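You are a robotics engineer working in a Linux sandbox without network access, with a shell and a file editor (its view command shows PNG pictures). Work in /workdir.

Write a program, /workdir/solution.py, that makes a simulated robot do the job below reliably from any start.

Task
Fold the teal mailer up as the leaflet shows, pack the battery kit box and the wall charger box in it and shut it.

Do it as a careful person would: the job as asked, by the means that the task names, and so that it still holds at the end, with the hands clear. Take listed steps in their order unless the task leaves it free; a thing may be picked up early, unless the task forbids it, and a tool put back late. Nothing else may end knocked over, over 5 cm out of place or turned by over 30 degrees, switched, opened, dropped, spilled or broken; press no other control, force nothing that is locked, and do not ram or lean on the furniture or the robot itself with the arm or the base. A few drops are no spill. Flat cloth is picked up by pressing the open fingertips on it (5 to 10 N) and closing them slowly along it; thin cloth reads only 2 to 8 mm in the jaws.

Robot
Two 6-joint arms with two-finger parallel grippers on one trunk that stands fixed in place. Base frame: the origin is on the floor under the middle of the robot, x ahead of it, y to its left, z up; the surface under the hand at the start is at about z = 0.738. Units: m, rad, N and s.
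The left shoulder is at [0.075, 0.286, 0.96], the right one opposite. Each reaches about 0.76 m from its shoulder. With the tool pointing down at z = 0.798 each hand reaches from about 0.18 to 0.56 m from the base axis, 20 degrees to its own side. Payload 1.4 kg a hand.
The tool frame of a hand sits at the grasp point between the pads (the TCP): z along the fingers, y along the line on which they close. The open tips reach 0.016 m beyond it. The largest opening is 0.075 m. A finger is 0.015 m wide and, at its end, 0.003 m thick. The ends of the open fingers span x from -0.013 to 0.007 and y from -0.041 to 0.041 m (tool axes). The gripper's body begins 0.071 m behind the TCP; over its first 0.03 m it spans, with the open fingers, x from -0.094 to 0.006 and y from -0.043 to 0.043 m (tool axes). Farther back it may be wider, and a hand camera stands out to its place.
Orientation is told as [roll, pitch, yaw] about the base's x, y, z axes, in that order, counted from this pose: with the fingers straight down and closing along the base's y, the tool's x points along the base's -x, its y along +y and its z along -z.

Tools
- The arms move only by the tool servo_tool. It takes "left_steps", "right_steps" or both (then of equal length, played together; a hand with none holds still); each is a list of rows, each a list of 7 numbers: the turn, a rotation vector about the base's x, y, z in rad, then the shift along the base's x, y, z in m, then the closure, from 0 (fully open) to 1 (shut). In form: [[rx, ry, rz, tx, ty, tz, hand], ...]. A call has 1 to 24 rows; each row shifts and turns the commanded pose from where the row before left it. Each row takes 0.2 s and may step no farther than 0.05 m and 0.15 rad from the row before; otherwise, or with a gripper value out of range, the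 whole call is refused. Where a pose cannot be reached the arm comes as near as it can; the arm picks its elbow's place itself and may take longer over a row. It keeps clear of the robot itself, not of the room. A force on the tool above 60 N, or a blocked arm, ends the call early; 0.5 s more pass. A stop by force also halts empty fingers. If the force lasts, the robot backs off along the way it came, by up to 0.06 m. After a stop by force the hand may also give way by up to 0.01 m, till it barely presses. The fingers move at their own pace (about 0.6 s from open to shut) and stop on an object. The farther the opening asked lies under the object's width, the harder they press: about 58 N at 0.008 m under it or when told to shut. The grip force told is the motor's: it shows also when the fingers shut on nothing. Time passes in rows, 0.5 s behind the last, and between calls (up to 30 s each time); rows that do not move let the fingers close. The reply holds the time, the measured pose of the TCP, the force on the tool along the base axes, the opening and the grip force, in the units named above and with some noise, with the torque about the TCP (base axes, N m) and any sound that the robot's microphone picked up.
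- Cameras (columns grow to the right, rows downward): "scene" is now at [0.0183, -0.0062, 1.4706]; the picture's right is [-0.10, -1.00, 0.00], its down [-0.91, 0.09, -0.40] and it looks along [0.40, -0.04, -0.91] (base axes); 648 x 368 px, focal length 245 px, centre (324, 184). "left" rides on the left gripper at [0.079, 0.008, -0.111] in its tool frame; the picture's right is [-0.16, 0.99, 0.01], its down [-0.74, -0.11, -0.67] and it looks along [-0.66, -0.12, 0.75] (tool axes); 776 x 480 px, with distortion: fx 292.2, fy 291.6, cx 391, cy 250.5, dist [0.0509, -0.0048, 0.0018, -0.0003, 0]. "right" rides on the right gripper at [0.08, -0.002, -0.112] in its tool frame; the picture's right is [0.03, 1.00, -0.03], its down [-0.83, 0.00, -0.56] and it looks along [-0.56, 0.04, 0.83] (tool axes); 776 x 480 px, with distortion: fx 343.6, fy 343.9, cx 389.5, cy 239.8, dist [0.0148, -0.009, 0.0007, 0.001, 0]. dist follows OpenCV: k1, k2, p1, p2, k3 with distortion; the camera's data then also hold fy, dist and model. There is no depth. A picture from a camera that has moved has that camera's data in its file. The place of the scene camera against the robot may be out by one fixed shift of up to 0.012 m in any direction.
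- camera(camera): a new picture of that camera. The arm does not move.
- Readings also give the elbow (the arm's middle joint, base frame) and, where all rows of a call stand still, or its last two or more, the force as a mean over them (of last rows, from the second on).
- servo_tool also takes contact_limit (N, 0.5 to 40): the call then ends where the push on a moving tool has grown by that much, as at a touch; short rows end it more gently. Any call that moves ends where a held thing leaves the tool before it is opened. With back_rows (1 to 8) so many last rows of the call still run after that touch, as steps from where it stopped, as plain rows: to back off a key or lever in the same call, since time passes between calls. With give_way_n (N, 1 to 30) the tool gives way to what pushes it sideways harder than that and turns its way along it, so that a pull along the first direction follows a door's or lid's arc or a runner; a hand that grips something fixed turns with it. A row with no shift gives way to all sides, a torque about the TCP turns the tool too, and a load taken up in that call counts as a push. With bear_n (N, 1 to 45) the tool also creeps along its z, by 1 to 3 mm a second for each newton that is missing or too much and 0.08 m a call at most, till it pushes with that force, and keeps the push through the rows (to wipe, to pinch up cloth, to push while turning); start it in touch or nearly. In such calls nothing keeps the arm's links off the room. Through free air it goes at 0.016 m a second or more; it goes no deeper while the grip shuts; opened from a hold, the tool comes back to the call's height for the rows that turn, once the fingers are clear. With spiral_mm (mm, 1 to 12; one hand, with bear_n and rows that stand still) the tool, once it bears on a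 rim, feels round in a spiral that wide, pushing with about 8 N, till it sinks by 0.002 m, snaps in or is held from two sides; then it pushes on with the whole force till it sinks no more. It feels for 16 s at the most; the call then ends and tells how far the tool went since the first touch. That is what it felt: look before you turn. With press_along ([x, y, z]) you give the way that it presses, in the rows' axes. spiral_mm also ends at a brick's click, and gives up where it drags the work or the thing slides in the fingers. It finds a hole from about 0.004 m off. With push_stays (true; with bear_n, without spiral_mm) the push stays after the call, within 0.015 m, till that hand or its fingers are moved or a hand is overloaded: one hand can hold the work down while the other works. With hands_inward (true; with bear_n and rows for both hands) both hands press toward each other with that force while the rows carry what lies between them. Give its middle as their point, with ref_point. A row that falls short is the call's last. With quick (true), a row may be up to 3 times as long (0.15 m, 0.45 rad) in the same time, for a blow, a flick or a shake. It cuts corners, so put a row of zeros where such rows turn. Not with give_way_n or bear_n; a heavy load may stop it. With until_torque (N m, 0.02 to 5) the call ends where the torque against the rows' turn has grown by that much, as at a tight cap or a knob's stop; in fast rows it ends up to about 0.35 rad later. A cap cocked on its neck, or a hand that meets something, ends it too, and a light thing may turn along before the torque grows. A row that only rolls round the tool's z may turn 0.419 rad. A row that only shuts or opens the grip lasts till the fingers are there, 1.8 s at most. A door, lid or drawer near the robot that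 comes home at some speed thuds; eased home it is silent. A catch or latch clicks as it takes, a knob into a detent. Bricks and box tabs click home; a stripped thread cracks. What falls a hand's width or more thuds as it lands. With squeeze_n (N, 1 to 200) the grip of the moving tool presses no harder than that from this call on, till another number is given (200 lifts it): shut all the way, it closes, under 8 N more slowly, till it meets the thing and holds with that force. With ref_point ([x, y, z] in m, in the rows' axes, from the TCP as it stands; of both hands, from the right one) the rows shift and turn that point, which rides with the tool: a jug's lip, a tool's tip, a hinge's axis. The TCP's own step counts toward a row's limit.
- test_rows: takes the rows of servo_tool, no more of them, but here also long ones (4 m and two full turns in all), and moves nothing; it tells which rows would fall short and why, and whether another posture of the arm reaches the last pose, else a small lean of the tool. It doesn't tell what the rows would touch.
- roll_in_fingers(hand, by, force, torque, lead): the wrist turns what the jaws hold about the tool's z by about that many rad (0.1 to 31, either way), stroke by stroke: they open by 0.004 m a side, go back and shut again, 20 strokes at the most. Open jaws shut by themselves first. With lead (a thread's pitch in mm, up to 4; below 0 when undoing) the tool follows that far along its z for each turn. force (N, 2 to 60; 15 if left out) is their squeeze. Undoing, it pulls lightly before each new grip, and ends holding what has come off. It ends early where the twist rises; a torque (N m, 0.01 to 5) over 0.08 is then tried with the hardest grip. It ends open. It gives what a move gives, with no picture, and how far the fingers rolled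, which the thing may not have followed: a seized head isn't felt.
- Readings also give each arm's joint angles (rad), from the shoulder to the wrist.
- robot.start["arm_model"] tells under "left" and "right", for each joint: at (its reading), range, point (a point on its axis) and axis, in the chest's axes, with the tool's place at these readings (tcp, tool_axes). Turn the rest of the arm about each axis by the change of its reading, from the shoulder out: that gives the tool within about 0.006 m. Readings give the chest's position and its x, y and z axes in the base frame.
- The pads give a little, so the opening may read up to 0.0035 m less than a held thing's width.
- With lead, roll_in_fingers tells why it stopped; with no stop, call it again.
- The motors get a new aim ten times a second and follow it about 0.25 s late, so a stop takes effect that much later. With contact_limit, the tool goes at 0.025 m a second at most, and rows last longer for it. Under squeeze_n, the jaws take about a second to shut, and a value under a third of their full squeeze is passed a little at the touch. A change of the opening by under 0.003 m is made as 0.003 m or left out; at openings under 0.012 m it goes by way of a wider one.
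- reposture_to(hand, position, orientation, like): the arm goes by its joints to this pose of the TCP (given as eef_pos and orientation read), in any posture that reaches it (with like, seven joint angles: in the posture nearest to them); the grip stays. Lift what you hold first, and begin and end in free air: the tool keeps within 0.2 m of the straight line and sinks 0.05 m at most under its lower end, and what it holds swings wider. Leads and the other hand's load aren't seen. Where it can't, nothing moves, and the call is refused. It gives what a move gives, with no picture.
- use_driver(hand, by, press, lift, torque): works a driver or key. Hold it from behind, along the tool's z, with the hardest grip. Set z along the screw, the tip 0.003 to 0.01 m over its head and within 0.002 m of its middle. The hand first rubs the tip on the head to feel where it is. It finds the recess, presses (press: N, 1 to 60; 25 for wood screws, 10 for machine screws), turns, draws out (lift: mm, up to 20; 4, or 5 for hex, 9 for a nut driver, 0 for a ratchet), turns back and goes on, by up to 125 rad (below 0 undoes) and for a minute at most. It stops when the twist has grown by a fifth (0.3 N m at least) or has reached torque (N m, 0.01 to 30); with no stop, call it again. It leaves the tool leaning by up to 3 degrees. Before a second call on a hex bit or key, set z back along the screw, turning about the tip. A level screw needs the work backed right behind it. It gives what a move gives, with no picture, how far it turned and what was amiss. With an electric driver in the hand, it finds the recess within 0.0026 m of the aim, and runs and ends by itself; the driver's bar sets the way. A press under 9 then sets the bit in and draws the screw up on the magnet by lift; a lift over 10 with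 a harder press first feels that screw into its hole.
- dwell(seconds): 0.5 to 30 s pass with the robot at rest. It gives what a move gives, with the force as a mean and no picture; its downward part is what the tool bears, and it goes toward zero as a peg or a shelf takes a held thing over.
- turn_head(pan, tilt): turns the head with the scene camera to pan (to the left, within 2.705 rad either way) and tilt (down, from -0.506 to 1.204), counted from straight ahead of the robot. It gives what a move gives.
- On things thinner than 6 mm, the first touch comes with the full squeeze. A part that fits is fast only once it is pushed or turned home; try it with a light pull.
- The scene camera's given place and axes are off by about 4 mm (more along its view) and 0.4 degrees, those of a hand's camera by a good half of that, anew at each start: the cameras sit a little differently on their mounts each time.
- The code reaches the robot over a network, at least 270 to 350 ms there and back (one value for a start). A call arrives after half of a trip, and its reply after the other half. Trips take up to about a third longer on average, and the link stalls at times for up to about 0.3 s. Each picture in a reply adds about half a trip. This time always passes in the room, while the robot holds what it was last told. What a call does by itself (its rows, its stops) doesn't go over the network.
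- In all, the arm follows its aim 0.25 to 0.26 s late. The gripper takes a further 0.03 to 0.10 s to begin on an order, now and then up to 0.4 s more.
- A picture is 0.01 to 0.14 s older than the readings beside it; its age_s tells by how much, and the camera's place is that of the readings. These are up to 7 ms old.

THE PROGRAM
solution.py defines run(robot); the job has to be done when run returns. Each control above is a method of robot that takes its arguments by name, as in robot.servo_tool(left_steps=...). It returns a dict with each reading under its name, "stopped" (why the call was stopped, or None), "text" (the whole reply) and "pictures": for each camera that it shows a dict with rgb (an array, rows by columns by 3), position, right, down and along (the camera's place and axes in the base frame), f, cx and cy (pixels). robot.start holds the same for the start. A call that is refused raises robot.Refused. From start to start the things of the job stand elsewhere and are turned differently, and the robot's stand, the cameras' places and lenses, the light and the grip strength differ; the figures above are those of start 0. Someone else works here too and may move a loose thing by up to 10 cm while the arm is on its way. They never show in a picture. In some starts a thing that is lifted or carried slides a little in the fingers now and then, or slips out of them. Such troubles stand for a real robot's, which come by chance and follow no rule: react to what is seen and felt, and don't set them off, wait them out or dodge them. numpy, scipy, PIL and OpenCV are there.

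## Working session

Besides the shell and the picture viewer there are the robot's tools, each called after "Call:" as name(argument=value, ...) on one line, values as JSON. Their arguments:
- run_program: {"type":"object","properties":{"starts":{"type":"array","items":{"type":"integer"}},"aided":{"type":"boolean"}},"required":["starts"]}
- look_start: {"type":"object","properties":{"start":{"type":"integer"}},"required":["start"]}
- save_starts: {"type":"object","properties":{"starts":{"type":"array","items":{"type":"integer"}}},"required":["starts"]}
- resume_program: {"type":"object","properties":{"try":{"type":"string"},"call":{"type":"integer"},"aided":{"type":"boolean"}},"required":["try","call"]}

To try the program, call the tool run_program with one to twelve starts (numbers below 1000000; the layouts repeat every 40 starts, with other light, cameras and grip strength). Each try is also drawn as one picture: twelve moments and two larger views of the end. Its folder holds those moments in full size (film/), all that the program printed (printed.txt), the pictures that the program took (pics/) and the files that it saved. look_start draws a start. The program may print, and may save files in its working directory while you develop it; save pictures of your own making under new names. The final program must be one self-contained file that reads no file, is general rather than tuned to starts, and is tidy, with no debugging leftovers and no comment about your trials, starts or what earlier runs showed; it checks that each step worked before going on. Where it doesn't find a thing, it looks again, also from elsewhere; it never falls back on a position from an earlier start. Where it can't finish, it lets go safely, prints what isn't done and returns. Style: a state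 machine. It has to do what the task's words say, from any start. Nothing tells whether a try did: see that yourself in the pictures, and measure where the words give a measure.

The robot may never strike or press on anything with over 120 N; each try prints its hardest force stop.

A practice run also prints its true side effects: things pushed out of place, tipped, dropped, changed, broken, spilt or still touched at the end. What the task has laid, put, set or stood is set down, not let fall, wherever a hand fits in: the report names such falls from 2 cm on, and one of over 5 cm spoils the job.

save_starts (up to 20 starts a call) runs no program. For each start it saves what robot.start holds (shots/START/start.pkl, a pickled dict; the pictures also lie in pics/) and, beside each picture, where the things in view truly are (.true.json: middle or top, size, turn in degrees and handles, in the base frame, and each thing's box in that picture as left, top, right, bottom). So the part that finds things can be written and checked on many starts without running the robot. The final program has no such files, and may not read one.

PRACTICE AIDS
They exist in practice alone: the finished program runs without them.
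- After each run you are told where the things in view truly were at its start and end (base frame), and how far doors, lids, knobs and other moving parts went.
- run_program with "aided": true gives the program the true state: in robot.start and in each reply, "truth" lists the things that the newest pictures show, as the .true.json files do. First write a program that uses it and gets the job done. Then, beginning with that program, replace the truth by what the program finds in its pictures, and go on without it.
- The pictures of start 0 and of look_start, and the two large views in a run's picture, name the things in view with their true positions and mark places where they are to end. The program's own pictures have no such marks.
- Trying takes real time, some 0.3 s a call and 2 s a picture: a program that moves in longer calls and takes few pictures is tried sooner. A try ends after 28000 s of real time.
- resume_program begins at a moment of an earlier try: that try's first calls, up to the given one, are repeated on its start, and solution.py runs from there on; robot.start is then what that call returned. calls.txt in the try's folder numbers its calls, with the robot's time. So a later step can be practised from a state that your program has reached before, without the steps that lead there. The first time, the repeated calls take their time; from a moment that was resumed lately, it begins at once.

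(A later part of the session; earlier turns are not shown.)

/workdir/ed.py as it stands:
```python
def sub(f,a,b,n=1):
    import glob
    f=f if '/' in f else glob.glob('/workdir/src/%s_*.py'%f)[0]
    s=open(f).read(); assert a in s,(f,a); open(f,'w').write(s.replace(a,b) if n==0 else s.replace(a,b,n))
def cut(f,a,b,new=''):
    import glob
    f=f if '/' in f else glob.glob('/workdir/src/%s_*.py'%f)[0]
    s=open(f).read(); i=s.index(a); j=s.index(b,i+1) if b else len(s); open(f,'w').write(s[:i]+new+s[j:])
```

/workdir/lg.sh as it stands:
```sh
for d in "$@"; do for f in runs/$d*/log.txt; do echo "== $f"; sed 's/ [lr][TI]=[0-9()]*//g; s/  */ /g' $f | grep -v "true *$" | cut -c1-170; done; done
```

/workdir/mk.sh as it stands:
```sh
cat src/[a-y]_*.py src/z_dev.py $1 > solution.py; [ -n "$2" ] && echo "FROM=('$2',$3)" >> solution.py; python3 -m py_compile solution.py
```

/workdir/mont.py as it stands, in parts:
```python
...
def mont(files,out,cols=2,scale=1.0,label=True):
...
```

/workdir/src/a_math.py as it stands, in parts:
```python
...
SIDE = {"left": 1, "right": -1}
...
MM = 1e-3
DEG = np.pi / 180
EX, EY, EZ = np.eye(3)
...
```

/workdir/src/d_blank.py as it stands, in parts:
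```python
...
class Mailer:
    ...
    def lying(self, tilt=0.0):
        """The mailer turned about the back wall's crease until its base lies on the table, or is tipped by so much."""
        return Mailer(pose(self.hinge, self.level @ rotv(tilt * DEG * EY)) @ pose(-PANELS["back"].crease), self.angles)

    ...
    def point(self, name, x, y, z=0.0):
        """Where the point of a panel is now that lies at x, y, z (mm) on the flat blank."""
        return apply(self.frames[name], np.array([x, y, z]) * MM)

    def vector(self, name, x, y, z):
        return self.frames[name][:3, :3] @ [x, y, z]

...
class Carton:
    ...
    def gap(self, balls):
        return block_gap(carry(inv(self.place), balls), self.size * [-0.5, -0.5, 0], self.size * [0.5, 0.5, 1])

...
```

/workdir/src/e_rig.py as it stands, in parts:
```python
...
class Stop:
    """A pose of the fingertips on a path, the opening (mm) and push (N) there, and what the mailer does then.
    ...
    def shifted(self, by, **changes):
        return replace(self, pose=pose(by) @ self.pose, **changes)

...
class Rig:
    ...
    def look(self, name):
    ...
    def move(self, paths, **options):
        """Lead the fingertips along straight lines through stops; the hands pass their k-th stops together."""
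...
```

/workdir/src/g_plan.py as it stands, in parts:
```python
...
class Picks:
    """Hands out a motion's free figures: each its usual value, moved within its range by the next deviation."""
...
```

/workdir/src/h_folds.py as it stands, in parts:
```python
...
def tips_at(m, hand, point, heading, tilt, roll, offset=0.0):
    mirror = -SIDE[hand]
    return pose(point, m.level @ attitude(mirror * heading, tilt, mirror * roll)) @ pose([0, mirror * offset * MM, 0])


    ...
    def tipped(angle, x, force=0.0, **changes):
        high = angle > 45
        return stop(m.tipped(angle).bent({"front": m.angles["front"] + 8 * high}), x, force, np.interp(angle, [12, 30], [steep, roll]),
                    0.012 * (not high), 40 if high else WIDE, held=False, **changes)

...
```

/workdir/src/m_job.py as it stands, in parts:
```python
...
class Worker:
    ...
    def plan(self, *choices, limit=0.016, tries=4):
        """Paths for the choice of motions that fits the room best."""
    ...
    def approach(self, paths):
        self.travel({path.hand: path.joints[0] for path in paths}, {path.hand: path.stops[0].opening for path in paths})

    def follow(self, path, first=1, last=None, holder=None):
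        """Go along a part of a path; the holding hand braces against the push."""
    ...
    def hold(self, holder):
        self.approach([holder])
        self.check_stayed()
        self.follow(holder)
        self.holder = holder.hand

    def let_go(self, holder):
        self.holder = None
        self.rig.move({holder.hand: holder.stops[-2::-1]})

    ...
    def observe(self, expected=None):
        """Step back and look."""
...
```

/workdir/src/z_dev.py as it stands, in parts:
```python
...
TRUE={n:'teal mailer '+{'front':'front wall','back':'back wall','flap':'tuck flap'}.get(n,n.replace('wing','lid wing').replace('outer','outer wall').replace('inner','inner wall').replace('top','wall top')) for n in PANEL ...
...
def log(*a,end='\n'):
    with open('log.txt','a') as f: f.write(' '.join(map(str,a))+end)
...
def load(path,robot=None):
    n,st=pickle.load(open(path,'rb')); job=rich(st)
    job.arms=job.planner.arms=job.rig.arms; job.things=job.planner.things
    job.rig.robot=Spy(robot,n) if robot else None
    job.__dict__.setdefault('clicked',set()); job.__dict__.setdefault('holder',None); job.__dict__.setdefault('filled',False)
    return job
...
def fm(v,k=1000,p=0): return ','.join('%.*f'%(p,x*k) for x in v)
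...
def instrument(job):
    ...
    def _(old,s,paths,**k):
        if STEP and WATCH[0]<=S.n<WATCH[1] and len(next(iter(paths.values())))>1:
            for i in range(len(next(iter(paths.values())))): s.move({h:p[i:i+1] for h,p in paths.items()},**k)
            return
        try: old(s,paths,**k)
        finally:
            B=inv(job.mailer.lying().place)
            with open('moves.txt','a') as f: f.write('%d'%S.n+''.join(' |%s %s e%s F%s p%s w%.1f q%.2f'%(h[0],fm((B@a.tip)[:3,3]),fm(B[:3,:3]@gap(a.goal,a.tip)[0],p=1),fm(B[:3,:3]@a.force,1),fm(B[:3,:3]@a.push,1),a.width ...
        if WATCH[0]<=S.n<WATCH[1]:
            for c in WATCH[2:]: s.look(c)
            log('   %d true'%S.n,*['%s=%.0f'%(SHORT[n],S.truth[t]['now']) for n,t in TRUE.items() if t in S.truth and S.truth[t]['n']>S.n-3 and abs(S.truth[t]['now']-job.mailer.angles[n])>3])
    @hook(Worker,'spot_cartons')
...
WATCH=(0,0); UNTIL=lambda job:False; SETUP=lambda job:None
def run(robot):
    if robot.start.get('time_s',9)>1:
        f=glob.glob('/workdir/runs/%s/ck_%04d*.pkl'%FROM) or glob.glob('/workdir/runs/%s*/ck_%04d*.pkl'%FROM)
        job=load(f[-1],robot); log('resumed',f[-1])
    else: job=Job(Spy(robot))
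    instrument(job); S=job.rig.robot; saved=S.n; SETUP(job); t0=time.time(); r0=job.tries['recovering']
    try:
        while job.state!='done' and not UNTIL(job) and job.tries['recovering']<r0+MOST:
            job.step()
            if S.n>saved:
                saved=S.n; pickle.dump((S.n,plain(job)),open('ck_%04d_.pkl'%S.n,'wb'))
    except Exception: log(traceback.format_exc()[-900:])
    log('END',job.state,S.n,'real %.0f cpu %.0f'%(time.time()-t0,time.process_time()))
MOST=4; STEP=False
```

```bash
cd /workdir && awk '$1>=66 && $1<=80' runs/093_start9/moves.txt; echo; awk '$1>=130 && $1<=146' runs/093_start9/moves.txt; echo; awk '$1>=158 && $1<=180' runs/093_start1/moves.txt; echo;  awk '$1>=250 && $1<=270' runs/093_start9/moves.txt
```

```text
71 |r 347,-124,40 e-0.8,1.8,3.3 F1,0,2 p0,0,0 w34.0 q1.21
75 |r 288,-211,62 e1.6,-0.8,-4.2 F1,0,-1 p0,0,0 w34.0 q1.83

134 |l -1,134,2 e-1.4,-1.0,-0.4 F-2,-0,9 p0,0,-8 w0.0 q1.25 |r 0,-136,3 e0.2,-0.8,-0.3 F1,-0,10 p0,0,-8 w0.0 q1.41
135 |l -116,46,3 e1.8,1.6,0.4 F3,4,5 p-2,-3,-8 w0.0 q2.20 |r 61,-146,2 e-21.6,-9.7,-0.6 F-7,-4,10 p3,2,-8 w0.0 q1.48
136 |l -117,45,3 e0.4,0.5,0.3 F4,4,6 p-3,-4,-8 w0.0 q2.20 |r 68,-144,2 e-13.9,-7.6,-0.9 F-6,-5,10 p5,2,-8 w0.0 q1.48
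137 |l -118,45,3 e-0.1,0.0,0.1 F4,4,6 p-3,-4,-8 w0.0 q2.20 |r 70,-144,2 e-11.8,-7.2,-1.2 F-8,-4,9 p7,2,-8 w0.0 q1.47
138 |l -120,25,3 e-2.3,-19.8,-0.3 F5,2,8 p-3,-4,-8 w0.0 q2.21 |r 71,-144,2 e-11.3,-7.3,-1.0 F-10,-5,9 p8,3,-8 w0.0 q1.47
139 |l -121,24,3 e-2.8,-20.3,-0.3 F4,1,7 p-3,-2,-8 w0.0 q2.21 |r 95,-137,2 e13.1,-0.7,-0.6 F-7,-5,7 p10,3,-8 w0.0 q1.47
140 |l -113,43,39 e5.0,-1.4,0.8 F0,0,-1 p0,0,0 w0.0 q2.15 |r 89,-135,36 e6.2,1.5,-1.7 F0,-0,-2 p0,0,0 w0.0 q1.44

162 |l 95,47,3 e-1.8,2.3,0.0 F1,2,27 p0,0,-22 w59.6 q1.90
165 |l 95,47,3 e-1.9,2.3,-0.1 F-0,2,26 p0,0,-22 w59.6 q1.90 |r -120,-47,8 e-1.4,-1.7,0.1 F0,-0,2 p0,0,0 w46.5 q1.98
171 |l 89,47,3 e-7.1,2.3,0.4 F-1,0,24 p0,0,-22 w59.6 q1.89 |r -137,-47,24 e2.5,-1.8,1.5 F3,0,-1 p0,0,0 w30.5 q2.06
172 |l 97,42,39 e0.3,-2.6,1.1 F-0,-2,-2 p0,0,0 w59.6 q1.86

254 |r 95,-55,0 e-1.8,-7.6,-2.7 F1,1,26 p0,0,-22 w59.8 q0.59
257 |l -120,19,7 e-1.4,-1.6,0.2 F0,0,2 p0,0,0 w45.5 q2.55 |r 95,-55,0 e-1.8,-7.5,-2.8 F2,0,26 p0,0,-22 w59.8 q0.59
262 |l -136,22,23 e3.5,1.4,1.7 F2,0,-1 p0,0,0 w29.8 q2.61 |r 95,-55,0 e-2.0,-7.9,-2.9 F1,3,26 p0,0,-22 w59.6 q0.61
263 |r 98,-46,39 e1.5,1.3,0.7 F1,1,-0 p0,0,0 w60.1 q0.48
```

View /workdir/start0/pics/000_scene.png

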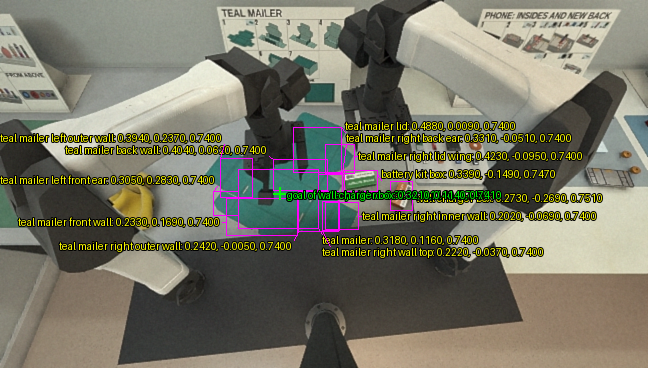

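```bash
cd /workdir && cat exp/w1.py; cat > exp/w2.py <<'E'
MOST=1; STEP=True; WATCH=(163,400,'right')
UNTIL=lambda job: job.rig.robot.n>163
E
sh mk.sh exp/w2.py 093_start1 158; cat crop.py; cat mont.py | head -20
```

```text
MOST=2; WATCH=(0,9999,'scene')
UNTIL=lambda job:job.tries['tuck flap']>=1
import sys,cv2
from mont import mont
def crop(f,box=(230,70,430,230),z=4): return cv2.resize(cv2.imread(f)[box[1]:box[3],box[0]:box[2]],None,fx=z,fy=z,interpolation=cv2.INTER_CUBIC)
if __name__=='__main__':
    mont([crop(f) if 'scene' in f else cv2.imread(f) for f in sys.argv[3:]],'tmp/m.png',int(sys.argv[1]),float(sys.argv[2]))
import sys,cv2,numpy as np
def mont(files,out,cols=2,scale=1.0,label=True):
    ims=[]
    for f in files:
        im=cv2.imread(f) if isinstance(f,str) else f
        if scale!=1: im=cv2.resize(im,None,fx=scale,fy=scale,interpolation=cv2.INTER_AREA if scale<1 else cv2.INTER_CUBIC)
        if label and isinstance(f,str): cv2.putText(im,'/'.join(f.split('/')[-3:])[-40:],(3,12),0,0.4,(0,255,255),1)
        ims.append(im)
    h=max(i.shape[0] for i in ims);w=max(i.shape[1] for i in ims)
    rows=(len(ims)+cols-1)//cols
    M=np.zeros((rows*h,cols*w,3),np.uint8)
    for k,im in enumerate(ims):
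        M[k//cols*h:k//cols*h+im.shape[0],k%cols*w:k%cols*w+im.shape[1]]=im
    cv2.imwrite(out,M)
if __name__=='__main__':
    mont(sys.argv[4:],sys.argv[1],int(sys.argv[2]),float(sys.argv[3]))
```

Call:
resume_program(try="093_start1", call=158, aided=true)

```text
start 1: the program ran to its end; ended at 405 s after 45 calls; force stops 0; side effects: none; picture: runs/094_start1/film.png
truly, at the start (base frame, m): teal mailer middle [0.413, 0.207, 0.74], turned -132.0 degrees; battery kit box middle [0.57, -0.133, 0.747], turned -131.0 degrees; teal mailer inside top [0.416, 0.204, 0.741], turned -132.0 degrees; wall charger box middle [0.423, -0.131, 0.752], turned 73.0 degrees; teal mailer front wall middle [0.338, 0.274, 0.74], turned to 0.0 degrees (shut 90.0, open 0.0); teal mailer right front ear middle [0.248, 0.173, 0.74], turned to -0.0 degrees (shut 90.0, open 0.0); teal mailer right outer wall middle [0.317, 0.1, 0.74], turned to 0.0 degrees (shut 90.0, open 0.0); teal mailer right wall top middle [0.292, 0.072, 0.74], turned to 0.0 degrees (shut 90.0, open 0.0); teal mailer back wall middle [0.488, 0.139, 0.74], turned to -0.0 degrees (shut 90.0, open 0.0); teal mailer left front ear middle [0.429, 0.374, 0.74], turned to -0.0 degrees (shut 90.0, open 0.0); teal mailer right inner wall middle [0.267, 0.044, 0.74], turned to 0.0 degrees (shut 90.0, open 0.0); lens ring middle [0.449, -0.444, 0.753], turned -104.0 degrees; teal mailer right back ear middle [0.397, 0.039, 0.74], turned to 0.0 degrees (shut 90.0, open 0.0); teal mailer left outer wall middle [0.508, 0.313, 0.74], turned to 0.0 degrees (shut 90.0, open 0.0); lens ring middle [0.461, -0.397, 0.753], turned -104.0 degrees; camera module middle [0.475, -0.339, 0.755], turned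 -104.0 degrees
truly, at the end (base frame, m): teal mailer middle [0.369, 0.099, 0.74], turned -61.0 degrees; battery kit box middle [0.278, -0.211, 0.747], turned 119.0 degrees; teal mailer inside top [0.372, 0.101, 0.741], turned -61.0 degrees; wall charger box middle [0.357, -0.33, 0.752], turned -90.0 degrees; teal mailer right front ear middle [0.346, -0.067, 0.74], turned to 0.0 degrees (shut 90.0, open 0.0); teal mailer right outer wall middle [0.437, -0.026, 0.74], turned to 0.1 degrees (shut 90.0, open 0.0); teal mailer left back ear middle [0.392, 0.265, 0.74], turned to 0.1 degrees (shut 90.0, open 0.0); teal mailer right wall top middle [0.455, -0.06, 0.74], turned to 0.1 degrees (shut 90.0, open 0.0); teal mailer left outer wall middle [0.3, 0.225, 0.74], turned to 0.0 degrees (shut 90.0, open 0.0); teal mailer left wall top middle [0.282, 0.258, 0.74], turned to 0.1 degrees (shut 90.0, open 0.0); teal mailer front wall middle [0.28, 0.051, 0.74], turned to -0.1 degrees (shut 90.0, open 0.0); teal mailer right inner wall middle [0.473, -0.092, 0.74], turned to -0.0 degrees (shut 90.0, open 0.0); teal mailer left inner wall middle [0.264, 0.291, 0.74], turned to -0.0 degrees (shut 90.0, open 0.0); teal mailer left lid wing middle [0.487, 0.304, 0.74], turned to 0.0 degrees (shut 90.0, open 0.0); teal mailer back wall middle [0.458, 0.148, 0.74], turned to 0.0 degrees (shut 90.0, open 0.0); teal mailer right back ear middle [0.521, 0.028, 0.74], turned to 0.0 degrees (shut 90.0, open 0.0)
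truly, parts that move: teal mailer front wall turns from 90 (shut) to 0 (open) degrees: 0 at the start, -0.1 to 0 on the way, -0.1 at the end; teal mailer right front ear turns from 90 (shut) to 0 (open) degrees: -0 at the start, -0 to -0 on the way, 0 at the end; teal mailer right outer wall turns from 90 (shut) to 0 (open) degrees: 0 at the start, 0 to 0.1 on the way, 0.1 at the end; teal mailer right wall top turns from 90 (shut) to 0 (open) degrees: 0 at the start, 0 to 0.1 on the way, 0.1 at the end; teal mailer back wall turns from 90 (shut) to 0 (open) degrees: -0 at the start, -0 to -0 on the way, 0 at the end; teal mailer left front ear turns from 90 (shut) to 0 (open) degrees: -0 at the start, -0 to -0 on the way, 0 at the end; teal mailer right inner wall turns from 90 (shut) to 0 (open) degrees: 0 at the start, 0 to 0 on the way, -0 at the end; teal mailer right back ear turns from 90 (shut) to 0 (open) degrees: 0 at the start, 0 to 0 on the way, 0 at the end
```

```bash
cd /workdir && cat runs/094*/moves.txt | sed 's/|l [^|]*e\([^ ]*\) [^|]*/|l \1 /'; ls runs/094*/pics | grep png | tr '\n' ' '
```

```text
162 |l -2.4,2.6,0.1 
165 |l -2.4,2.5,0.1 |r -120,-46,8 e-0.8,-1.2,0.2 F1,1,1 p0,0,0 w46.5 q1.98
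169 |l -2.4,2.6,0.1 |r -119,-46,7 e-1.3,-0.8,5.3 F-2,-2,8 p0,-0,-1 w46.3 q1.98
171 |l -2.4,2.6,0.1 |r -125,-46,6 e-6.2,-0.9,3.9 F-2,-1,7 p0,-0,-1 w30.0 q1.98
173 |l -3.0,3.1,-1.0 |r -121,-47,4 e-3.3,-2.5,2.2 F-14,-3,8 p10,0,-4 w30.8 q1.97
175 |l -9.8,5.0,-2.8 |r -21,-23,70 e96.3,22.0,64.8 F1,1,-1 p11,0,2 w30.0 q1.89
177 |l -10.3,5.2,-2.8 |r -21,-24,70 e96.1,20.5,58.0 F-0,1,-1 p11,-0,1 w30.0 q1.89
179 |l -10.1,4.9,-2.2 |r -22,-25,77 e95.2,20.0,56.8 F0,1,-1 p11,0,2 w30.0 q1.89
181 |l -10.3,4.6,-2.0 |r -21,-28,101 e90.6,17.3,50.6 F-0,1,-3 p11,0,0 w30.0 q1.85
183 |l -10.4,4.7,-2.1 |r -18,-30,122 e83.6,15.3,41.8 F-0,1,-2 p11,0,-2 w30.0 q1.77
185 |l -10.6,4.6,-2.0 |r -11,-33,143 e76.8,11.7,36.3 F-2,-1,-0 p11,-0,-3 w30.0 q1.66
187 |l -9.9,3.9,-0.5 |r -77,-43,76 e31.0,2.0,10.4 F-0,-1,1 p5,0,-2 w30.0 q1.86
189 |l -9.6,3.9,-0.6 |r -104,-45,26 e14.7,-0.4,5.8 F0,-1,1 p2,-0,-0 w30.0 q1.96
191 |l -9.2,4.4,-0.5 |r -135,-45,25 e4.8,0.3,2.3 F3,0,-1 p0,0,0 w30.0 q2.06
193 |l 0.5,-3.7,1.9 
195 |l 0.6,-2.7,0.9 
199_scene.png 204_right.png 208_right.png 210_right.png 213_right.png 215_right.png 217_right.png 219_right.png 221_right.png 223_right.png 225_right.png 227_right.png 230_right.png 232_right.png 234_right.png 236_right.png 241_left.png 242_right.png 243_scene.png 
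```

```bash
cd /workdir && cd runs/094*/pics && python3 - <<'E'
import cv2,sys
sys.path.insert(0,'/workdir')
from mont import mont
mont([cv2.imread(f'{n}_right.png')[120:420,180:620] for n in (208,210,213,215,217,219)],'/workdir/tmp/m.png',3,1.2)
E
```

```text
(no output)
```

View /workdir/tmp/m.png

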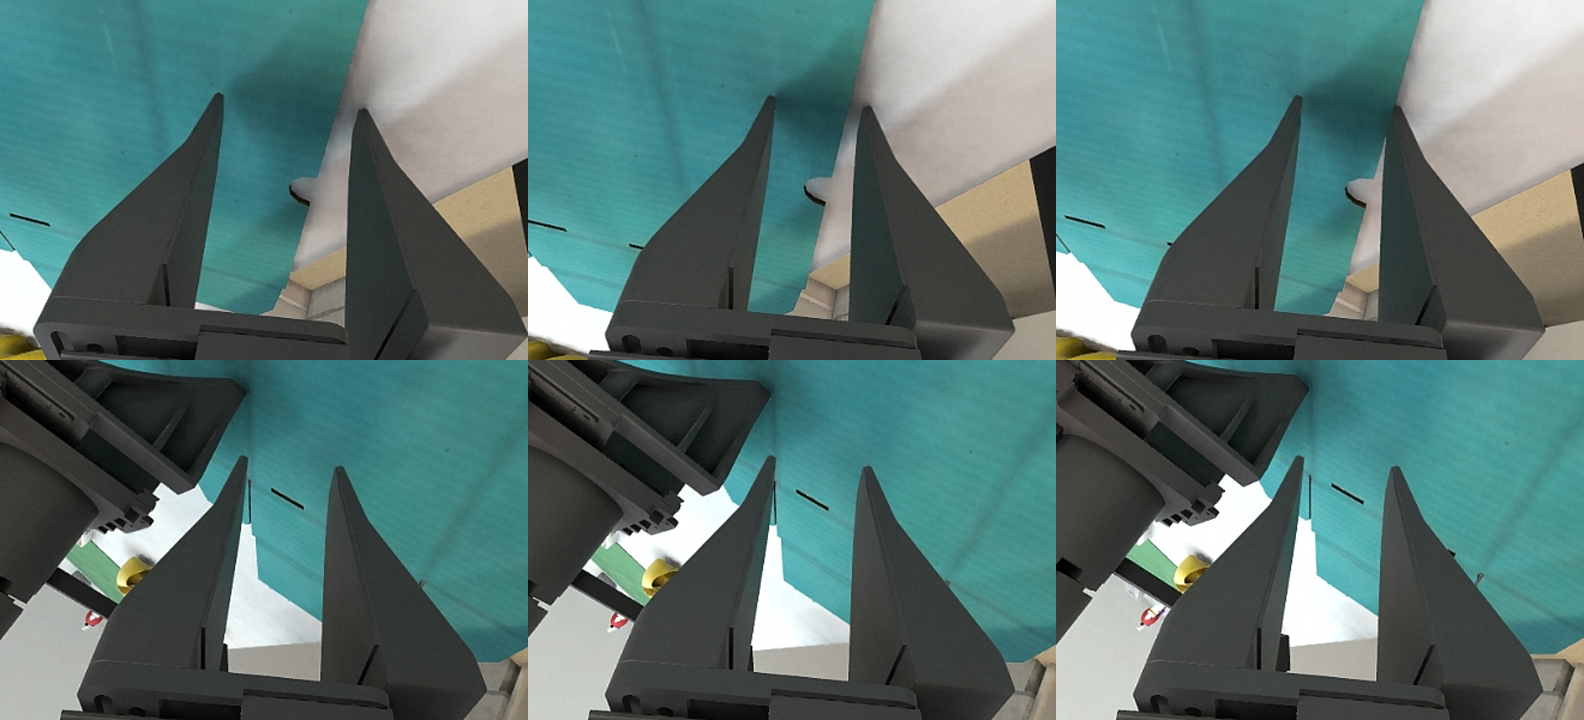

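```bash
cd /workdir && cat > exp/g1.py <<'E'
MOST=1
GRID=[(12,10,10,6),(0,10,10,6),(-6,10,10,5),(0,0,10,6),(12,10,3,6),(12,20,20,6),(5,35,20,6),(12,10,10,4),(20,15,10,6),(12,15,10,9)]
def SETUP(job):
    S=job.rig.robot; rig=job.rig
    def motion(m,yaw,tilt,roll,force,pick,hand):
        y=SIDE[hand]*45; pick(0,1)
        axle=m.point("base",66.4,y,-1); out=m.vector("base",-1,0,0); radius=202
        def stop(angle,beyond,opening=30.0,inward=0.0,upward=0.0):
            ray,lift=(np.cos(a*DEG)*out+np.sin(a*DEG)*EZ for a in (angle,angle+90))
            tips=tips_at(m,hand,axle+(radius+beyond)*MM*ray,90+yaw,tilt,-roll,-15)
            return Stop(tips,opening,upward*lift-inward*ray,m.tipped(angle),("front","table"),speed=0.05)
        return [stop(0,-2,46).shifted(0.03*EZ),stop(0,-2,46).shifted(0.01*EZ,exact=True),stop(0,-2,46).shifted(0.002*EZ),stop(0,-1,30,0,-1),
                replace(stop(0,-1,30,force,-2),pause=1),replace(stop(1,-1,30,force,1),speed=0.02),replace(stop(6,-1,30,force,1.5),speed=0.03),
                stop(1,-1,30,force),stop(1,0,30),stop(1,0,46),stop(0,-2,46).shifted(0.03*EZ)]
    for k,g in enumerate(GRID):
        if k%4==0:
            if k: job.let_go(holder); job.observe()
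            m=job.mailer.lying()
            work,holder=job.plan({'right':partial(motion,m,*g),'left':partial(hold_back,m)})
            job.hold(holder); job.approach([work])
        work.stops=motion(m,*g,Picks(),'right')
        try:
            job.follow(work,0,7,holder=holder); rig.look('scene')
            log(g,'F %.1f B %.1f'%(S.truth[TRUE['front']]['now'],S.truth[TRUE['back']]['now']),S.n-S.truth[TRUE['front']]['n'],'err',fm(m.level.T@gap(rig.arms['right'].goal,rig.arms['right'].tip)[0]))
            job.follow(work,7,holder=holder)
        except Trouble as e: log(g,e); rig.move({'right':work.stops[-1:]})
UNTIL=lambda job:True
E
sh mk.sh exp/g1.py 093_start1 158
```

```text
(no output)
```

Call:
resume_program(try="093_start1", call=158, aided=true)

```text
start 1: the program crashed; ended at 339 s after 0 calls; force stops 0; side effects: none; picture: runs/095_start1/film.png
truly, at the start (base frame, m): teal mailer middle [0.413, 0.207, 0.74], turned -132.0 degrees; battery kit box middle [0.57, -0.133, 0.747], turned -131.0 degrees; teal mailer inside top [0.416, 0.204, 0.741], turned -132.0 degrees; wall charger box middle [0.423, -0.131, 0.752], turned 73.0 degrees; teal mailer front wall middle [0.338, 0.274, 0.74], turned to 0.0 degrees (shut 90.0, open 0.0); teal mailer right front ear middle [0.248, 0.173, 0.74], turned to -0.0 degrees (shut 90.0, open 0.0); teal mailer right outer wall middle [0.317, 0.1, 0.74], turned to 0.0 degrees (shut 90.0, open 0.0); teal mailer right wall top middle [0.292, 0.072, 0.74], turned to 0.0 degrees (shut 90.0, open 0.0); teal mailer back wall middle [0.488, 0.139, 0.74], turned to -0.0 degrees (shut 90.0, open 0.0); teal mailer left front ear middle [0.429, 0.374, 0.74], turned to -0.0 degrees (shut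 90.0, open 0.0); teal mailer right inner wall middle [0.267, 0.044, 0.74], turned to 0.0 degrees (shut 90.0, open 0.0); lens ring middle [0.449, -0.444, 0.753], turned -104.0 degrees; teal mailer right back ear middle [0.397, 0.039, 0.74], turned to 0.0 degrees (shut 90.0, open 0.0); teal mailer left outer wall middle [0.508, 0.313, 0.74], turned to 0.0 degrees (shut 90.0, open 0.0); lens ring middle [0.461, -0.397, 0.753], turned -104.0 degrees; camera module middle [0.475, -0.339, 0.755], turned -104.0 degrees
truly, at the end (base frame, m): teal mailer middle [0.37, 0.103, 0.74], turned -62.0 degrees; battery kit box middle [0.278, -0.211, 0.747], turned 119.0 degrees; teal mailer inside top [0.373, 0.104, 0.741], turned -62.0 degrees; wall charger box middle [0.357, -0.33, 0.752], turned -90.0 degrees; yellow cloth middle [0.339, 0.658, 0.756], its own corners [[0.42, 0.681, 0.744], [0.377, 0.614, 0.741], [0.256, 0.627, 0.739], [0.287, 0.766, 0.741]], 29% lying open; lens ring middle [0.449, -0.444, 0.753], turned -104.0 degrees; teal mailer left inner wall middle [0.269, 0.296, 0.74], turned to -0.0 degrees (shut 90.0, open 0.0); lens ring middle [0.461, -0.397, 0.753], turned -104.0 degrees; loudspeaker middle [0.502, -0.461, 0.755], turned -104.0 degrees; teal mailer left wall top middle [0.286, 0.263, 0.74], turned to 0.1 degrees (shut 90.0, open 0.0); sim reader middle [0.515, -0.408, 0.755], turned -104.0 degrees; camera module middle [0.475, -0.339, 0.755], turned -104.0 degrees; teal mailer left back ear middle [0.396, 0.268, 0.74], turned to 0.0 degrees (shut 90.0, open 0.0); teal mailer left outer wall middle [0.304, 0.229, 0.74], turned to -0.0 degrees (shut 90.0, open 0.0); parts carrier middle [0.533, -0.39, 0.746], turned -104.0 degrees; vibration motor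 middle [0.528, -0.354, 0.755], turned -104.0 degrees
truly, parts that move: teal mailer front wall turns from 90 (shut) to 0 (open) degrees: 0 at the start, 0 to 0 on the way, 0 at the end; teal mailer right front ear turns from 90 (shut) to 0 (open) degrees: -0 at the start, -0 to -0 on the way, -0 at the end; teal mailer right outer wall turns from 90 (shut) to 0 (open) degrees: 0 at the start, 0 to 0 on the way, 0 at the end; teal mailer right wall top turns from 90 (shut) to 0 (open) degrees: 0 at the start, 0 to 0 on the way, 0 at the end; teal mailer back wall turns from 90 (shut) to 0 (open) degrees: -0 at the start, -0 to -0 on the way, -0 at the end; teal mailer left front ear turns from 90 (shut) to 0 (open) degrees: -0 at the start, -0 to -0 on the way, 0 at the end; teal mailer right inner wall turns from 90 (shut) to 0 (open) degrees: 0 at the start, 0 to 0 on the way, 0 at the end; teal mailer right back ear turns from 90 (shut) to 0 (open) degrees: 0 at the start, 0 to 0 on the way, 0 at the end
.n; SETUP(job); t0=time.time(); r0=job.tries['recovering']
                                                 ~~~~~^^^^^
  File "solution.py", line 2593, in SETUP
    work,holder=job.plan({'right':partial(motion,m,*g),'left':partial(hold_back,m)})
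                ~~~~~~~~^^^^^^^^^^^^^^^^^^^^^^^^^^^^^^^^^^^^^^^^^^^^^^^^^^^^^^^^^^^^
  File "solution.py", line 2520, in <lambda>
    old=getattr(cls,name); setattr(cls,name,lambda *a,**k:f(old,*a,**k))
                                                          ~^^^^^^^^^^^^
  File "solution.py", line 2533, in _
    t=time.process_time(); name=next(iter(c[0].values())).func.__name__; lim=k.pop('limit',None); p=old(s,*c,limit=9,**k); l=s.planner.lacks_of(p); b=l[-len(p[0].stops):]
                                                                                                    ~~~^^^^^^^^^^^^^^^^^^
  File "solution.py", line 1970, in plan
    fits.append(self.planner.fit(motions, scatter))
                ~~~~~~~~~~~~~~~~^^^^^^^^^^^^^^^^^^
  File "solution.py", line 1231, in fit
    paths, lacks = traced(x)
                   ~~~~~~^^^
  File "solution.py", line 1219, in traced
    paths = [self.trace(*motion, x[owner == k]) for k, motion in enumerate(motions.items())]
             ~~~~~~~~~~^^^^^^^^^^^^^^^^^^^^^^^^
  File "solution.py", line 1195, in trace
    found[k] = q, bodies, np.r_[beyond, self.lacks(bodies, stop.mailer, stop.touch, stop.clasp)]
                                        ~~~~~~~~~~^^^^^^^^^^^^^^^^^^^^^^^^^^^^^^^^^^^^^^^^^^^^^
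  File "solution.py", line 1183, in lacks
    max((-thing.gap(balls + np.outer(free, [0, 0, 0, 1]))
    ~~~^^^^^^^^^^^^^^^^^^^^^^^^^^^^^^^^^^^^^^^^^^^^^^^^^^
         for name, thing in self.things.items() if name not in touch), default=-1)])
         ^^^^^^^^^^^^^^^^^^^^^^^^^^^^^^^^^^^^^^^^^^^^^^^^^^^^^^^^^^^^^^^^^^^^^^^^^
  File "solution.py", line 1183, in <genexpr>
    max((-thing.gap(balls + np.outer(free, [0, 0, 0, 1]))
          ~~~~~~~~~^^^^^^^^^^^^^^^^^^^^^^^^^^^^^^^^^^^^^^
  File "solution.py", line 1122, in gap
    return (self.gaps(balls[None])[0] - balls[:, 3]).min()
            ~~~~~~~~~^^^^^^^^^^^^^
  File "solution.py", line 1116, in gaps
    low = sample(self.things, on_grid(points))
                              ~~~~~~~^^^^^^^^
  File "solution.py", line 1068, in on_grid
    return (np.asarray(points)[..., :2] - GRID[0, 0])[..., ::-1] / CELL
                                          ~~~~^^^^^^
TypeError: list indices must be integers or slices, not tuple
```

```bash
cd /workdir && sh lg.sh 095
```

```text
== runs/095_start1/log.txt
resumed /workdir/runs/093_start1/ck_0158_.pkl
```

```bash
cd /workdir && sed -i 's/GRID/TRIALS/g' exp/g1.py && python3 - <<'E'
from ed import *
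sub('z',"instrument(job); S=job.rig.robot; saved=S.n; SETUP(job); t0=time.time(); r0=job.tries['recovering']\n    try:\n","instrument(job); S=job.rig.robot; saved=S.n; t0=time.time(); r0=job.tries['recovering']\n    try:\n        SETUP(job)\n")
sub('z',"time.process_time()))\nMOST=4;","time.process_time()))\n    if QUIET and job.state!='done': robot.turn_head(pan=0,tilt=-0.5)\nQUIET=True; MOST=4;")
E
sh mk.sh exp/g1.py 093_start1 158
```

```text
(no output)
```

Call:
resume_program(try="093_start1", call=158, aided=true)

```text
start 1: the program ran to its end; ended at 525 s after 89 calls; force stops 0; side effects: post box back is still touched; picture: runs/096_start1/film.png
truly, at the start (base frame, m): teal mailer middle [0.413, 0.207, 0.74], turned -132.0 degrees; battery kit box middle [0.57, -0.133, 0.747], turned -131.0 degrees; teal mailer inside top [0.416, 0.204, 0.741], turned -132.0 degrees; wall charger box middle [0.423, -0.131, 0.752], turned 73.0 degrees; teal mailer front wall middle [0.338, 0.274, 0.74], turned to 0.0 degrees (shut 90.0, open 0.0); teal mailer right front ear middle [0.248, 0.173, 0.74], turned to -0.0 degrees (shut 90.0, open 0.0); teal mailer right outer wall middle [0.317, 0.1, 0.74], turned to 0.0 degrees (shut 90.0, open 0.0); teal mailer right wall top middle [0.292, 0.072, 0.74], turned to 0.0 degrees (shut 90.0, open 0.0); teal mailer back wall middle [0.488, 0.139, 0.74], turned to -0.0 degrees (shut 90.0, open 0.0); teal mailer left front ear middle [0.429, 0.374, 0.74], turned to -0.0 degrees (shut 90.0, open 0.0); teal mailer right inner wall middle [0.267, 0.044, 0.74], turned to 0.0 degrees (shut 90.0, open 0.0); lens ring middle [0.449, -0.444, 0.753], turned -104.0 degrees; teal mailer right back ear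 middle [0.397, 0.039, 0.74], turned to 0.0 degrees (shut 90.0, open 0.0); teal mailer left outer wall middle [0.508, 0.313, 0.74], turned to 0.0 degrees (shut 90.0, open 0.0); lens ring middle [0.461, -0.397, 0.753], turned -104.0 degrees; camera module middle [0.475, -0.339, 0.755], turned -104.0 degrees
truly, at the end (base frame, m): teal mailer middle [0.382, 0.102, 0.74], turned -60.0 degrees; battery kit box middle [0.278, -0.211, 0.747], turned 119.0 degrees; teal mailer inside top [0.385, 0.104, 0.741], turned -60.0 degrees; teal mailer back wall middle [0.47, 0.152, 0.74], turned to 0.1 degrees (shut 90.0, open 0.0); teal mailer front wall middle [0.294, 0.052, 0.741], turned to 1.3 degrees (shut 90.0, open 0.0); teal mailer left back ear middle [0.401, 0.269, 0.74], turned to 0.1 degrees (shut 90.0, open 0.0); teal mailer right front ear middle [0.362, -0.065, 0.741], turned to 0.0 degrees (shut 90.0, open 0.0); teal mailer lid middle [0.556, 0.201, 0.74], turned to 0.0 degrees (shut 90.0, open 0.0); teal mailer left outer wall middle [0.311, 0.226, 0.74], turned to 0.7 degrees (shut 90.0, open 0.0); teal mailer left lid wing middle [0.496, 0.309, 0.74], turned to 0.0 degrees (shut 90.0, open 0.0); teal mailer left wall top middle [0.292, 0.259, 0.741], turned to 0.1 degrees (shut 90.0, open 0.0); teal mailer right outer wall middle [0.453, -0.022, 0.74], turned to 0.7 degrees (shut 90.0, open 0.0); teal mailer left front ear middle [0.228, 0.17, 0.741], turned to 0.0 degrees (shut 90.0, open 0.0); teal mailer right back ear middle [0.535, 0.034, 0.74], turned to 0.0 degrees (shut 90.0, open 0.0); teal mailer left inner wall middle [0.274, 0.291, 0.741], turned to -0.0 degrees (shut 90.0, open 0.0); teal mailer right wall top middle [0.471, -0.055, 0.741],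 turned to 0.1 degrees (shut 90.0, open 0.0)
truly, parts that move: teal mailer front wall turns from 90 (shut) to 0 (open) degrees: 0 at the start, -0.3 to 1.9 on the way, 1.3 at the end; teal mailer right front ear turns from 90 (shut) to 0 (open) degrees: -0 at the start, -0 to -0 on the way, 0 at the end; teal mailer right outer wall turns from 90 (shut) to 0 (open) degrees: 0 at the start, 0 to 0.9 on the way, 0.7 at the end; teal mailer right wall top turns from 90 (shut) to 0 (open) degrees: 0 at the start, 0 to 0.1 on the way, 0.1 at the end; teal mailer back wall turns from 90 (shut) to 0 (open) degrees: -0 at the start, -0 to 5.1 on the way, 0.1 at the end; teal mailer left front ear turns from 90 (shut) to 0 (open) degrees: -0 at the start, -0 to -0 on the way, 0 at the end; teal mailer right inner wall turns from 90 (shut) to 0 (open) degrees: 0 at the start, 0 to 0 on the way, -0 at the end; teal mailer right back ear turns from 90 (shut) to 0 (open) degrees: 0 at the start, 0 to 0 on the way, 0 at the end
```

```bash
cd /workdir && sh lg.sh 096
```

```text
== runs/096_start1/log.txt
resumed /workdir/runs/093_start1/ck_0158_.pkl
158 PLAN motion r[0] l[96,45,39,15] 0s
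(12, 10, 10, 6) F 1.6 B 4.5 0 err -1,-4,-1
(0, 10, 10, 6) F 1.7 B 4.8 0 err 1,-2,-0
(-6, 10, 10, 5) F -0.3 B 0.1 0 err 46,12,22
(0, 0, 10, 6) F 1.9 B 5.1 0 err 2,-1,0
 193 saw 0.94 @375,113/29.0 0s
193 PLAN motion r[0] l[96,45,39,15] 0s
(12, 10, 3, 6) F 1.8 B 4.9 0 err -2,-4,-1
(12, 20, 20, 6) F 0.2 B -0.0 0 err 65,13,43
(5, 35, 20, 6) F -0.1 B 0.0 0 err 52,9,32
(12, 10, 10, 4) F 1.4 B 4.5 0 err -3,-2,-2
 232 saw 0.93 0s
232 PLAN motion r[0] l[96,45,39,15] 0s
(20, 15, 10, 6) F 1.2 B 4.3 0 err -3,-5,-3
(12, 15, 10, 9) F 1.5 B 4.3 0 err 1,-6,-2
END walls 246 real 308 cpu 5
```

```bash
cd /workdir && sh lg.sh 093_start37 | tail -22 | cut -c1-140; n=$(grep "PLAN raise_front" runs/093_start37/log.txt | head -1 | cut -d' ' -f1); awk -v n=$n '$1>=n-2 && $1<=n+12' runs/093_start37/moves.txt; echo; awk '$1>=198 && $1<=212' runs/093_start18/moves.txt; echo;  awk '$1>=271 && $1<=285' runs/093_start9/moves.txt
```

```text
 189 saw 0.97 @400,106/6.6 1s
cal [0.3 0.5 0.4 0.5 0.2 0.6 0.3 0.3 0.4 0.3 0.3 0.5 0.2 0.3 0.4 0.2] [0.4 0.3 0.4 0.3 0.4 0.2 0.4 0.3 0.3 0.4 0.3 0.4 0.6 0.2 0.6 0.2]
225 PLAN tip_base l[12,-2] r[95,65,16,18] 1s
 244 saw 0.97 @408,113/2.2 1s
244 PLAN drag l[0,135,40,15,0] r[0,135,40,15,0] 0s
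 259 saw 0.97 @397,99/3.9 0s
259 PLAN tip_base r[22,0] l[95,36,39,25] 2s
 279 saw 0.97 @399,96/5.1 tilt7.2 B=7 1s
282 PLAN raise_front r[86,9,-36,-42] l[10,30,90,35,0] 1s
 299 saw 0.90 @409,94/10.1 F=1 B=29 2s
302 PLAN raise_front r[60,26,-40,-39] l[10,30,90,35,0] 0s
 321 saw 0.90 @419,91/13.4 F=1 1s
321 PLAN drag l[0,135,40,15,0] r[0,135,40,15,0] 0s
 336 saw 0.90 @405,115/3.8 1s
339 PLAN raise_front r[63,23,-41,-38] l[10,30,90,35,0] 0s
 357 saw 0.93 @415,112/7.9 F=3 2s
360 PLAN raise_front r[60,24,-39,-38] l[10,30,90,35,0] 0s
 379 saw 0.94 @427,110/12.9 F=3 2s
379 PLAN drag l[0,135,40,15,0] r[0,135,40,15,0] 0s
 394 saw 0.91 @405,116/4.0 0s
Not done: raising the front wall did not work, so the mailer is not folded, packed and shut.
END done 399 real 655 cpu 80
282 |l 106,81,1 e-2.1,-0.1,-1.9 F-2,2,31 p0,0,-28 w0.0 q0.71
285 |l 106,82,1 e-2.5,-0.0,-1.8 F-0,1,32 p0,0,-28 w0.0 q0.72 |r -115,-87,36 e-2.4,-1.5,-1.0 F-1,0,0 p0,0,0 w74.9 q2.22
288 |l 106,81,1 e-2.4,-0.1,-1.7 F-1,2,32 p0,0,-28 w0.0 q0.71 |r -75,-83,60 e1.6,2.4,-1.1 F0,0,1 p0,0,0 w74.9 q2.15
289 |l 110,79,37 e1.4,-2.0,-0.8 F2,-0,-1 p0,0,0 w0.0 q0.65
291 |l 17,28,5 e7.5,-2.0,0.8 F-1,1,19 p0,0,-18 w0.0 q2.06
292 |l 17,28,5 e7.5,-1.9,0.6 F-1,1,19 p0,0,-18 w0.0 q2.06 |r -107,-79,75 e2.4,6.2,0.5 F1,2,-2 p0,0,0 w74.9 q2.22
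293 |l 24,30,71 e1.0,-0.4,-0.0 F-0,-1,-2 p0,0,0 w0.0 q1.92

200 |l 99,79,4 e-2.0,3.7,0.9 F0,-0,32 p0,0,-28 w0.0 q1.68
203 |l 99,79,4 e-1.8,3.7,0.9 F1,1,32 p0,0,-28 w0.0 q1.68 |r -118,-46,21 e-4.9,0.3,-2.2 F-1,-2,1 p0,0,0 w75.0 q2.65
207 |l 100,78,4 e-0.9,2.8,0.8 F-0,1,30 p0,0,-28 w0.0 q1.68 |r -49,-47,79 e27.4,-1.7,23.5 F0,1,6 p0,0,0 w75.0 q2.50
208 |l 101,74,39 e0.4,-1.0,0.1 F1,-1,-2 p0,0,0 w0.0 q1.65
210 |l 10,26,5 e-0.9,-0.1,0.2 F1,1,21 p0,0,-18 w0.0 q2.47
211 |l 9,27,5 e-2.2,0.1,0.1 F1,0,21 p0,0,-18 w0.0 q2.47 |r -103,-46,74 e4.9,-0.6,1.8 F2,0,-2 p0,0,0 w75.0 q2.65
212 |l 27,23,77 e0.3,-3.4,3.0 F-0,0,-2 p0,0,0 w0.0 q2.38

273 |r 99,-95,-2 e-7.1,-13.6,-4.3 F3,3,30 p0,0,-28 w0.0 q0.58
276 |l -114,23,17 e-4.1,-2.1,-1.3 F-0,0,2 p0,0,0 w75.0 q2.63 |r 99,-95,-2 e-7.1,-13.8,-4.6 F1,2,30 p0,0,-28 w0.0 q0.59
280 |l -70,27,53 e3.3,1.8,1.2 F-0,1,2 p0,0,0 w75.0 q2.50 |r 99,-96,-2 e-7.2,-14.3,-5.3 F1,1,28 p0,0,-28 w0.0 q0.59
281 |r 108,-74,52 e1.8,7.1,14.2 F0,-2,-0 p0,0,0 w0.0 q0.42
283 |r 24,-72,9 e-1.7,-4.9,3.1 F-0,-4,24 p0,0,-18 w0.0 q1.78
284 |l -104,27,72 e3.5,2.0,4.1 F3,1,-1 p0,0,0 w75.0 q2.69 |r 11,-74,4 e-14.8,-7.3,-1.7 F0,-1,21 p0,0,-18 w0.0 q1.77
285 |r 37,-67,67 e-0.4,-0.3,3.2 F-0,-0,-2 p0,0,0 w0.0 q1.73
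```

```bash
cd /workdir && python3 - <<'E'
from ed import *
sub('z',"\n    if QUIET and job.state!='done': robot.turn_head(pan=0,tilt=-0.5)\nQUIET=True; MOST=4;","\nMOST=4;")
sub('z',"log('   %d true'%S.n,*[","""t=S.truth.get('teal mailer back wall'); log('   %d true'%S.n,'@%s'%fm(t['middle']) if t and t['n']>S.n-3 else '',*[""")
E
python3 -c "
import json;d=json.load(open(__import__('glob').glob('/workdir/shots/1/pics/*scene*.true.json')[0]));print(str(d)[:900])"
cat > exp/w2.py <<'E'
MOST=1; STEP=True; WATCH=(283,900,'scene')
UNTIL=lambda job: job.tries['raising the front wall']>0
E
sh mk.sh exp/w2.py 093_start37 279
```

```text
{'time_s': 0.0, 'things': [{'name': 'teal mailer', 'centre': [0.413, 0.207, 0.74], 'size': [0.216, 0.133, 0.003], 'yaw': -132.0, 'tilt': 0, 'foot_top_z': [0.738, 0.741], 'box': [271, 140, 344, 212]}, {'name': 'battery kit box', 'centre': [0.57, -0.133, 0.747], 'size': [0.11, 0.055, 0.017], 'yaw': -131.0, 'tilt': 0, 'foot_top_z': [0.738, 0.755], 'box': [411, 143, 450, 180]}, {'name': 'teal mailer inside', 'top': [0.416, 0.204, 0.741], 'size': [0.172, 0.106], 'yaw': -132.0}, {'name': 'wall charger box', 'centre': [0.423, -0.131, 0.752], 'size': [0.077, 0.043, 0.028], 'yaw': 73.0, 'tilt': 0, 'foot_top_z': [0.738, 0.766], 'box': [404, 187, 438, 217]}, {'name': 'teal mailer front wall', 'centre': [0.338, 0.274, 0.74], 'moves': 'turns', 'axis': [0.67, 0.74, 0.0], 'pivot': [0.363, 0.251, 0.74], 'now': 0.0, 'shut_open': [90.0, 0.0], 'box': [251, 155, 302, 222]}, {'name': 'teal mailer right front
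```

```bash
cd /workdir && python3 - <<'E'
from ed import *
sub('z',"""'@%s'%fm(t['middle']) if""","""'@%s/%.0f'%(fm(t['pivot']),np.arctan2(t['axis'][0],-t['axis'][1])/DEG) if""")
E
sh mk.sh exp/w2.py 093_start37 279
```

```text
(no output)
```

Call:
resume_program(try="093_start37", call=279, aided=true)

```text
start 37: the program ran to its end; ended at 687 s after 73 calls; force stops 1, the hardest at 60 N; side effects: none; picture: runs/097_start37/film.png
truly, at the start (base frame, m): teal mailer middle [0.38, 0.199, 0.749], turned -46.0 degrees; battery kit box middle [0.652, 0.108, 0.756], turned -69.0 degrees; teal mailer inside top [0.383, 0.202, 0.75], turned -46.0 degrees; wall charger box middle [0.375, -0.105, 0.759], turned 154.0 degrees; teal mailer left outer wall middle [0.281, 0.302, 0.749], turned to 0.0 degrees (shut 90.0, open 0.0); teal mailer left wall top middle [0.255, 0.33, 0.749], turned to 0.0 degrees (shut 90.0, open 0.0); teal mailer left back ear middle [0.359, 0.366, 0.749], turned to 0.0 degrees (shut 90.0, open 0.0); teal mailer left front ear middle [0.215, 0.228, 0.749], turned to -0.0 degrees (shut 90.0, open 0.0); teal mailer left inner wall middle [0.229, 0.357, 0.749], turned to 0.0 degrees (shut 90.0, open 0.0); teal mailer back wall middle [0.453, 0.269, 0.749], turned to -0.0 degrees (shut 90.0, open 0.0); teal mailer front wall middle [0.308, 0.129, 0.749], turned to 0.0 degrees (shut 90.0, open 0.0); lens ring middle [0.563, -0.353, 0.763], turned -80.0 degrees; lens ring middle [0.572, -0.404, 0.763], turned -80.0 degrees; camera module middle [0.552, -0.29, 0.766], turned -80.0 degrees; teal mailer left lid wing middle [0.441, 0.427, 0.749], turned to 0.0 degrees (shut 90.0, open 0.0); camera module middle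 [0.542, -0.239, 0.766], turned -80.0 degrees
truly, at the end (base frame, m): teal mailer middle [0.404, 0.092, 0.749], turned -81.0 degrees; battery kit box middle [0.697, -0.056, 0.756], turned -47.0 degrees; teal mailer inside top [0.408, 0.093, 0.75], turned -81.0 degrees; wall charger box middle [0.411, -0.359, 0.759], turned -180.0 degrees; teal mailer left back ear middle [0.476, 0.24, 0.765], turned to 0.1 degrees (shut 90.0, open 0.0); teal mailer left lid wing middle [0.566, 0.243, 0.815], turned to 0.2 degrees (shut 90.0, open 0.0); teal mailer left outer wall middle [0.381, 0.233, 0.749], turned to 0.4 degrees (shut 90.0, open 0.0); teal mailer left wall top middle [0.375, 0.27, 0.749], turned to 0.1 degrees (shut 90.0, open 0.0); teal mailer right outer wall middle [0.426, -0.049, 0.749], turned to 0.7 degrees (shut 90.0, open 0.0); teal mailer left inner wall middle [0.369, 0.307, 0.749], turned to -0.0 degrees (shut 90.0, open 0.0); teal mailer right wall top middle [0.432, -0.087, 0.75], turned to 0.1 degrees (shut 90.0, open 0.0); teal mailer right front ear middle [0.327, -0.057, 0.75], turned to -0.0 degrees (shut 90.0, open 0.0); teal mailer right back ear middle [0.519, -0.026, 0.765], turned to 0.5 degrees (shut 90.0, open 0.0); teal mailer right inner wall middle [0.438, -0.123, 0.75], turned to -0.0 degrees (shut 90.0, open 0.0); teal mailer left front ear middle [0.284, 0.209, 0.75], turned to 0.0 degrees (shut 90.0, open 0.0); teal mailer right lid wing middle [0.605, 0.0, 0.815], turned to 0.5 degrees (shut 90.0, open 0.0)
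truly, parts that move: teal mailer left outer wall turns from 90 (shut) to 0 (open) degrees: 0 at the start, 0 to 3.4 on the way, 0.4 at the end; teal mailer left wall top turns from 90 (shut) to 0 (open) degrees: 0 at the start, 0 to 0.1 on the way, 0.1 at the end; teal mailer left back ear turns from 90 (shut) to 0 (open) degrees: 0 at the start, -2.3 to 0.1 on the way, 0.1 at the end; teal mailer left front ear turns from 90 (shut) to 0 (open) degrees: -0 at the start, -0 to 0.1 on the way, 0 at the end; teal mailer left inner wall turns from 90 (shut) to 0 (open) degrees: 0 at the start, 0 to 0 on the way, -0 at the end; teal mailer back wall turns from 90 (shut) to 0 (open) degrees: -0 at the start, -0 to 79.9 on the way, 29.5 at the end; teal mailer front wall turns from 90 (shut) to 0 (open) degrees: 0 at the start, 0 to 8.3 on the way, 1.9 at the end; teal mailer left lid wing turns from 90 (shut) to 0 (open) degrees: 0 at the start, 0 to 0.2 on the way, 0.2 at the end
```

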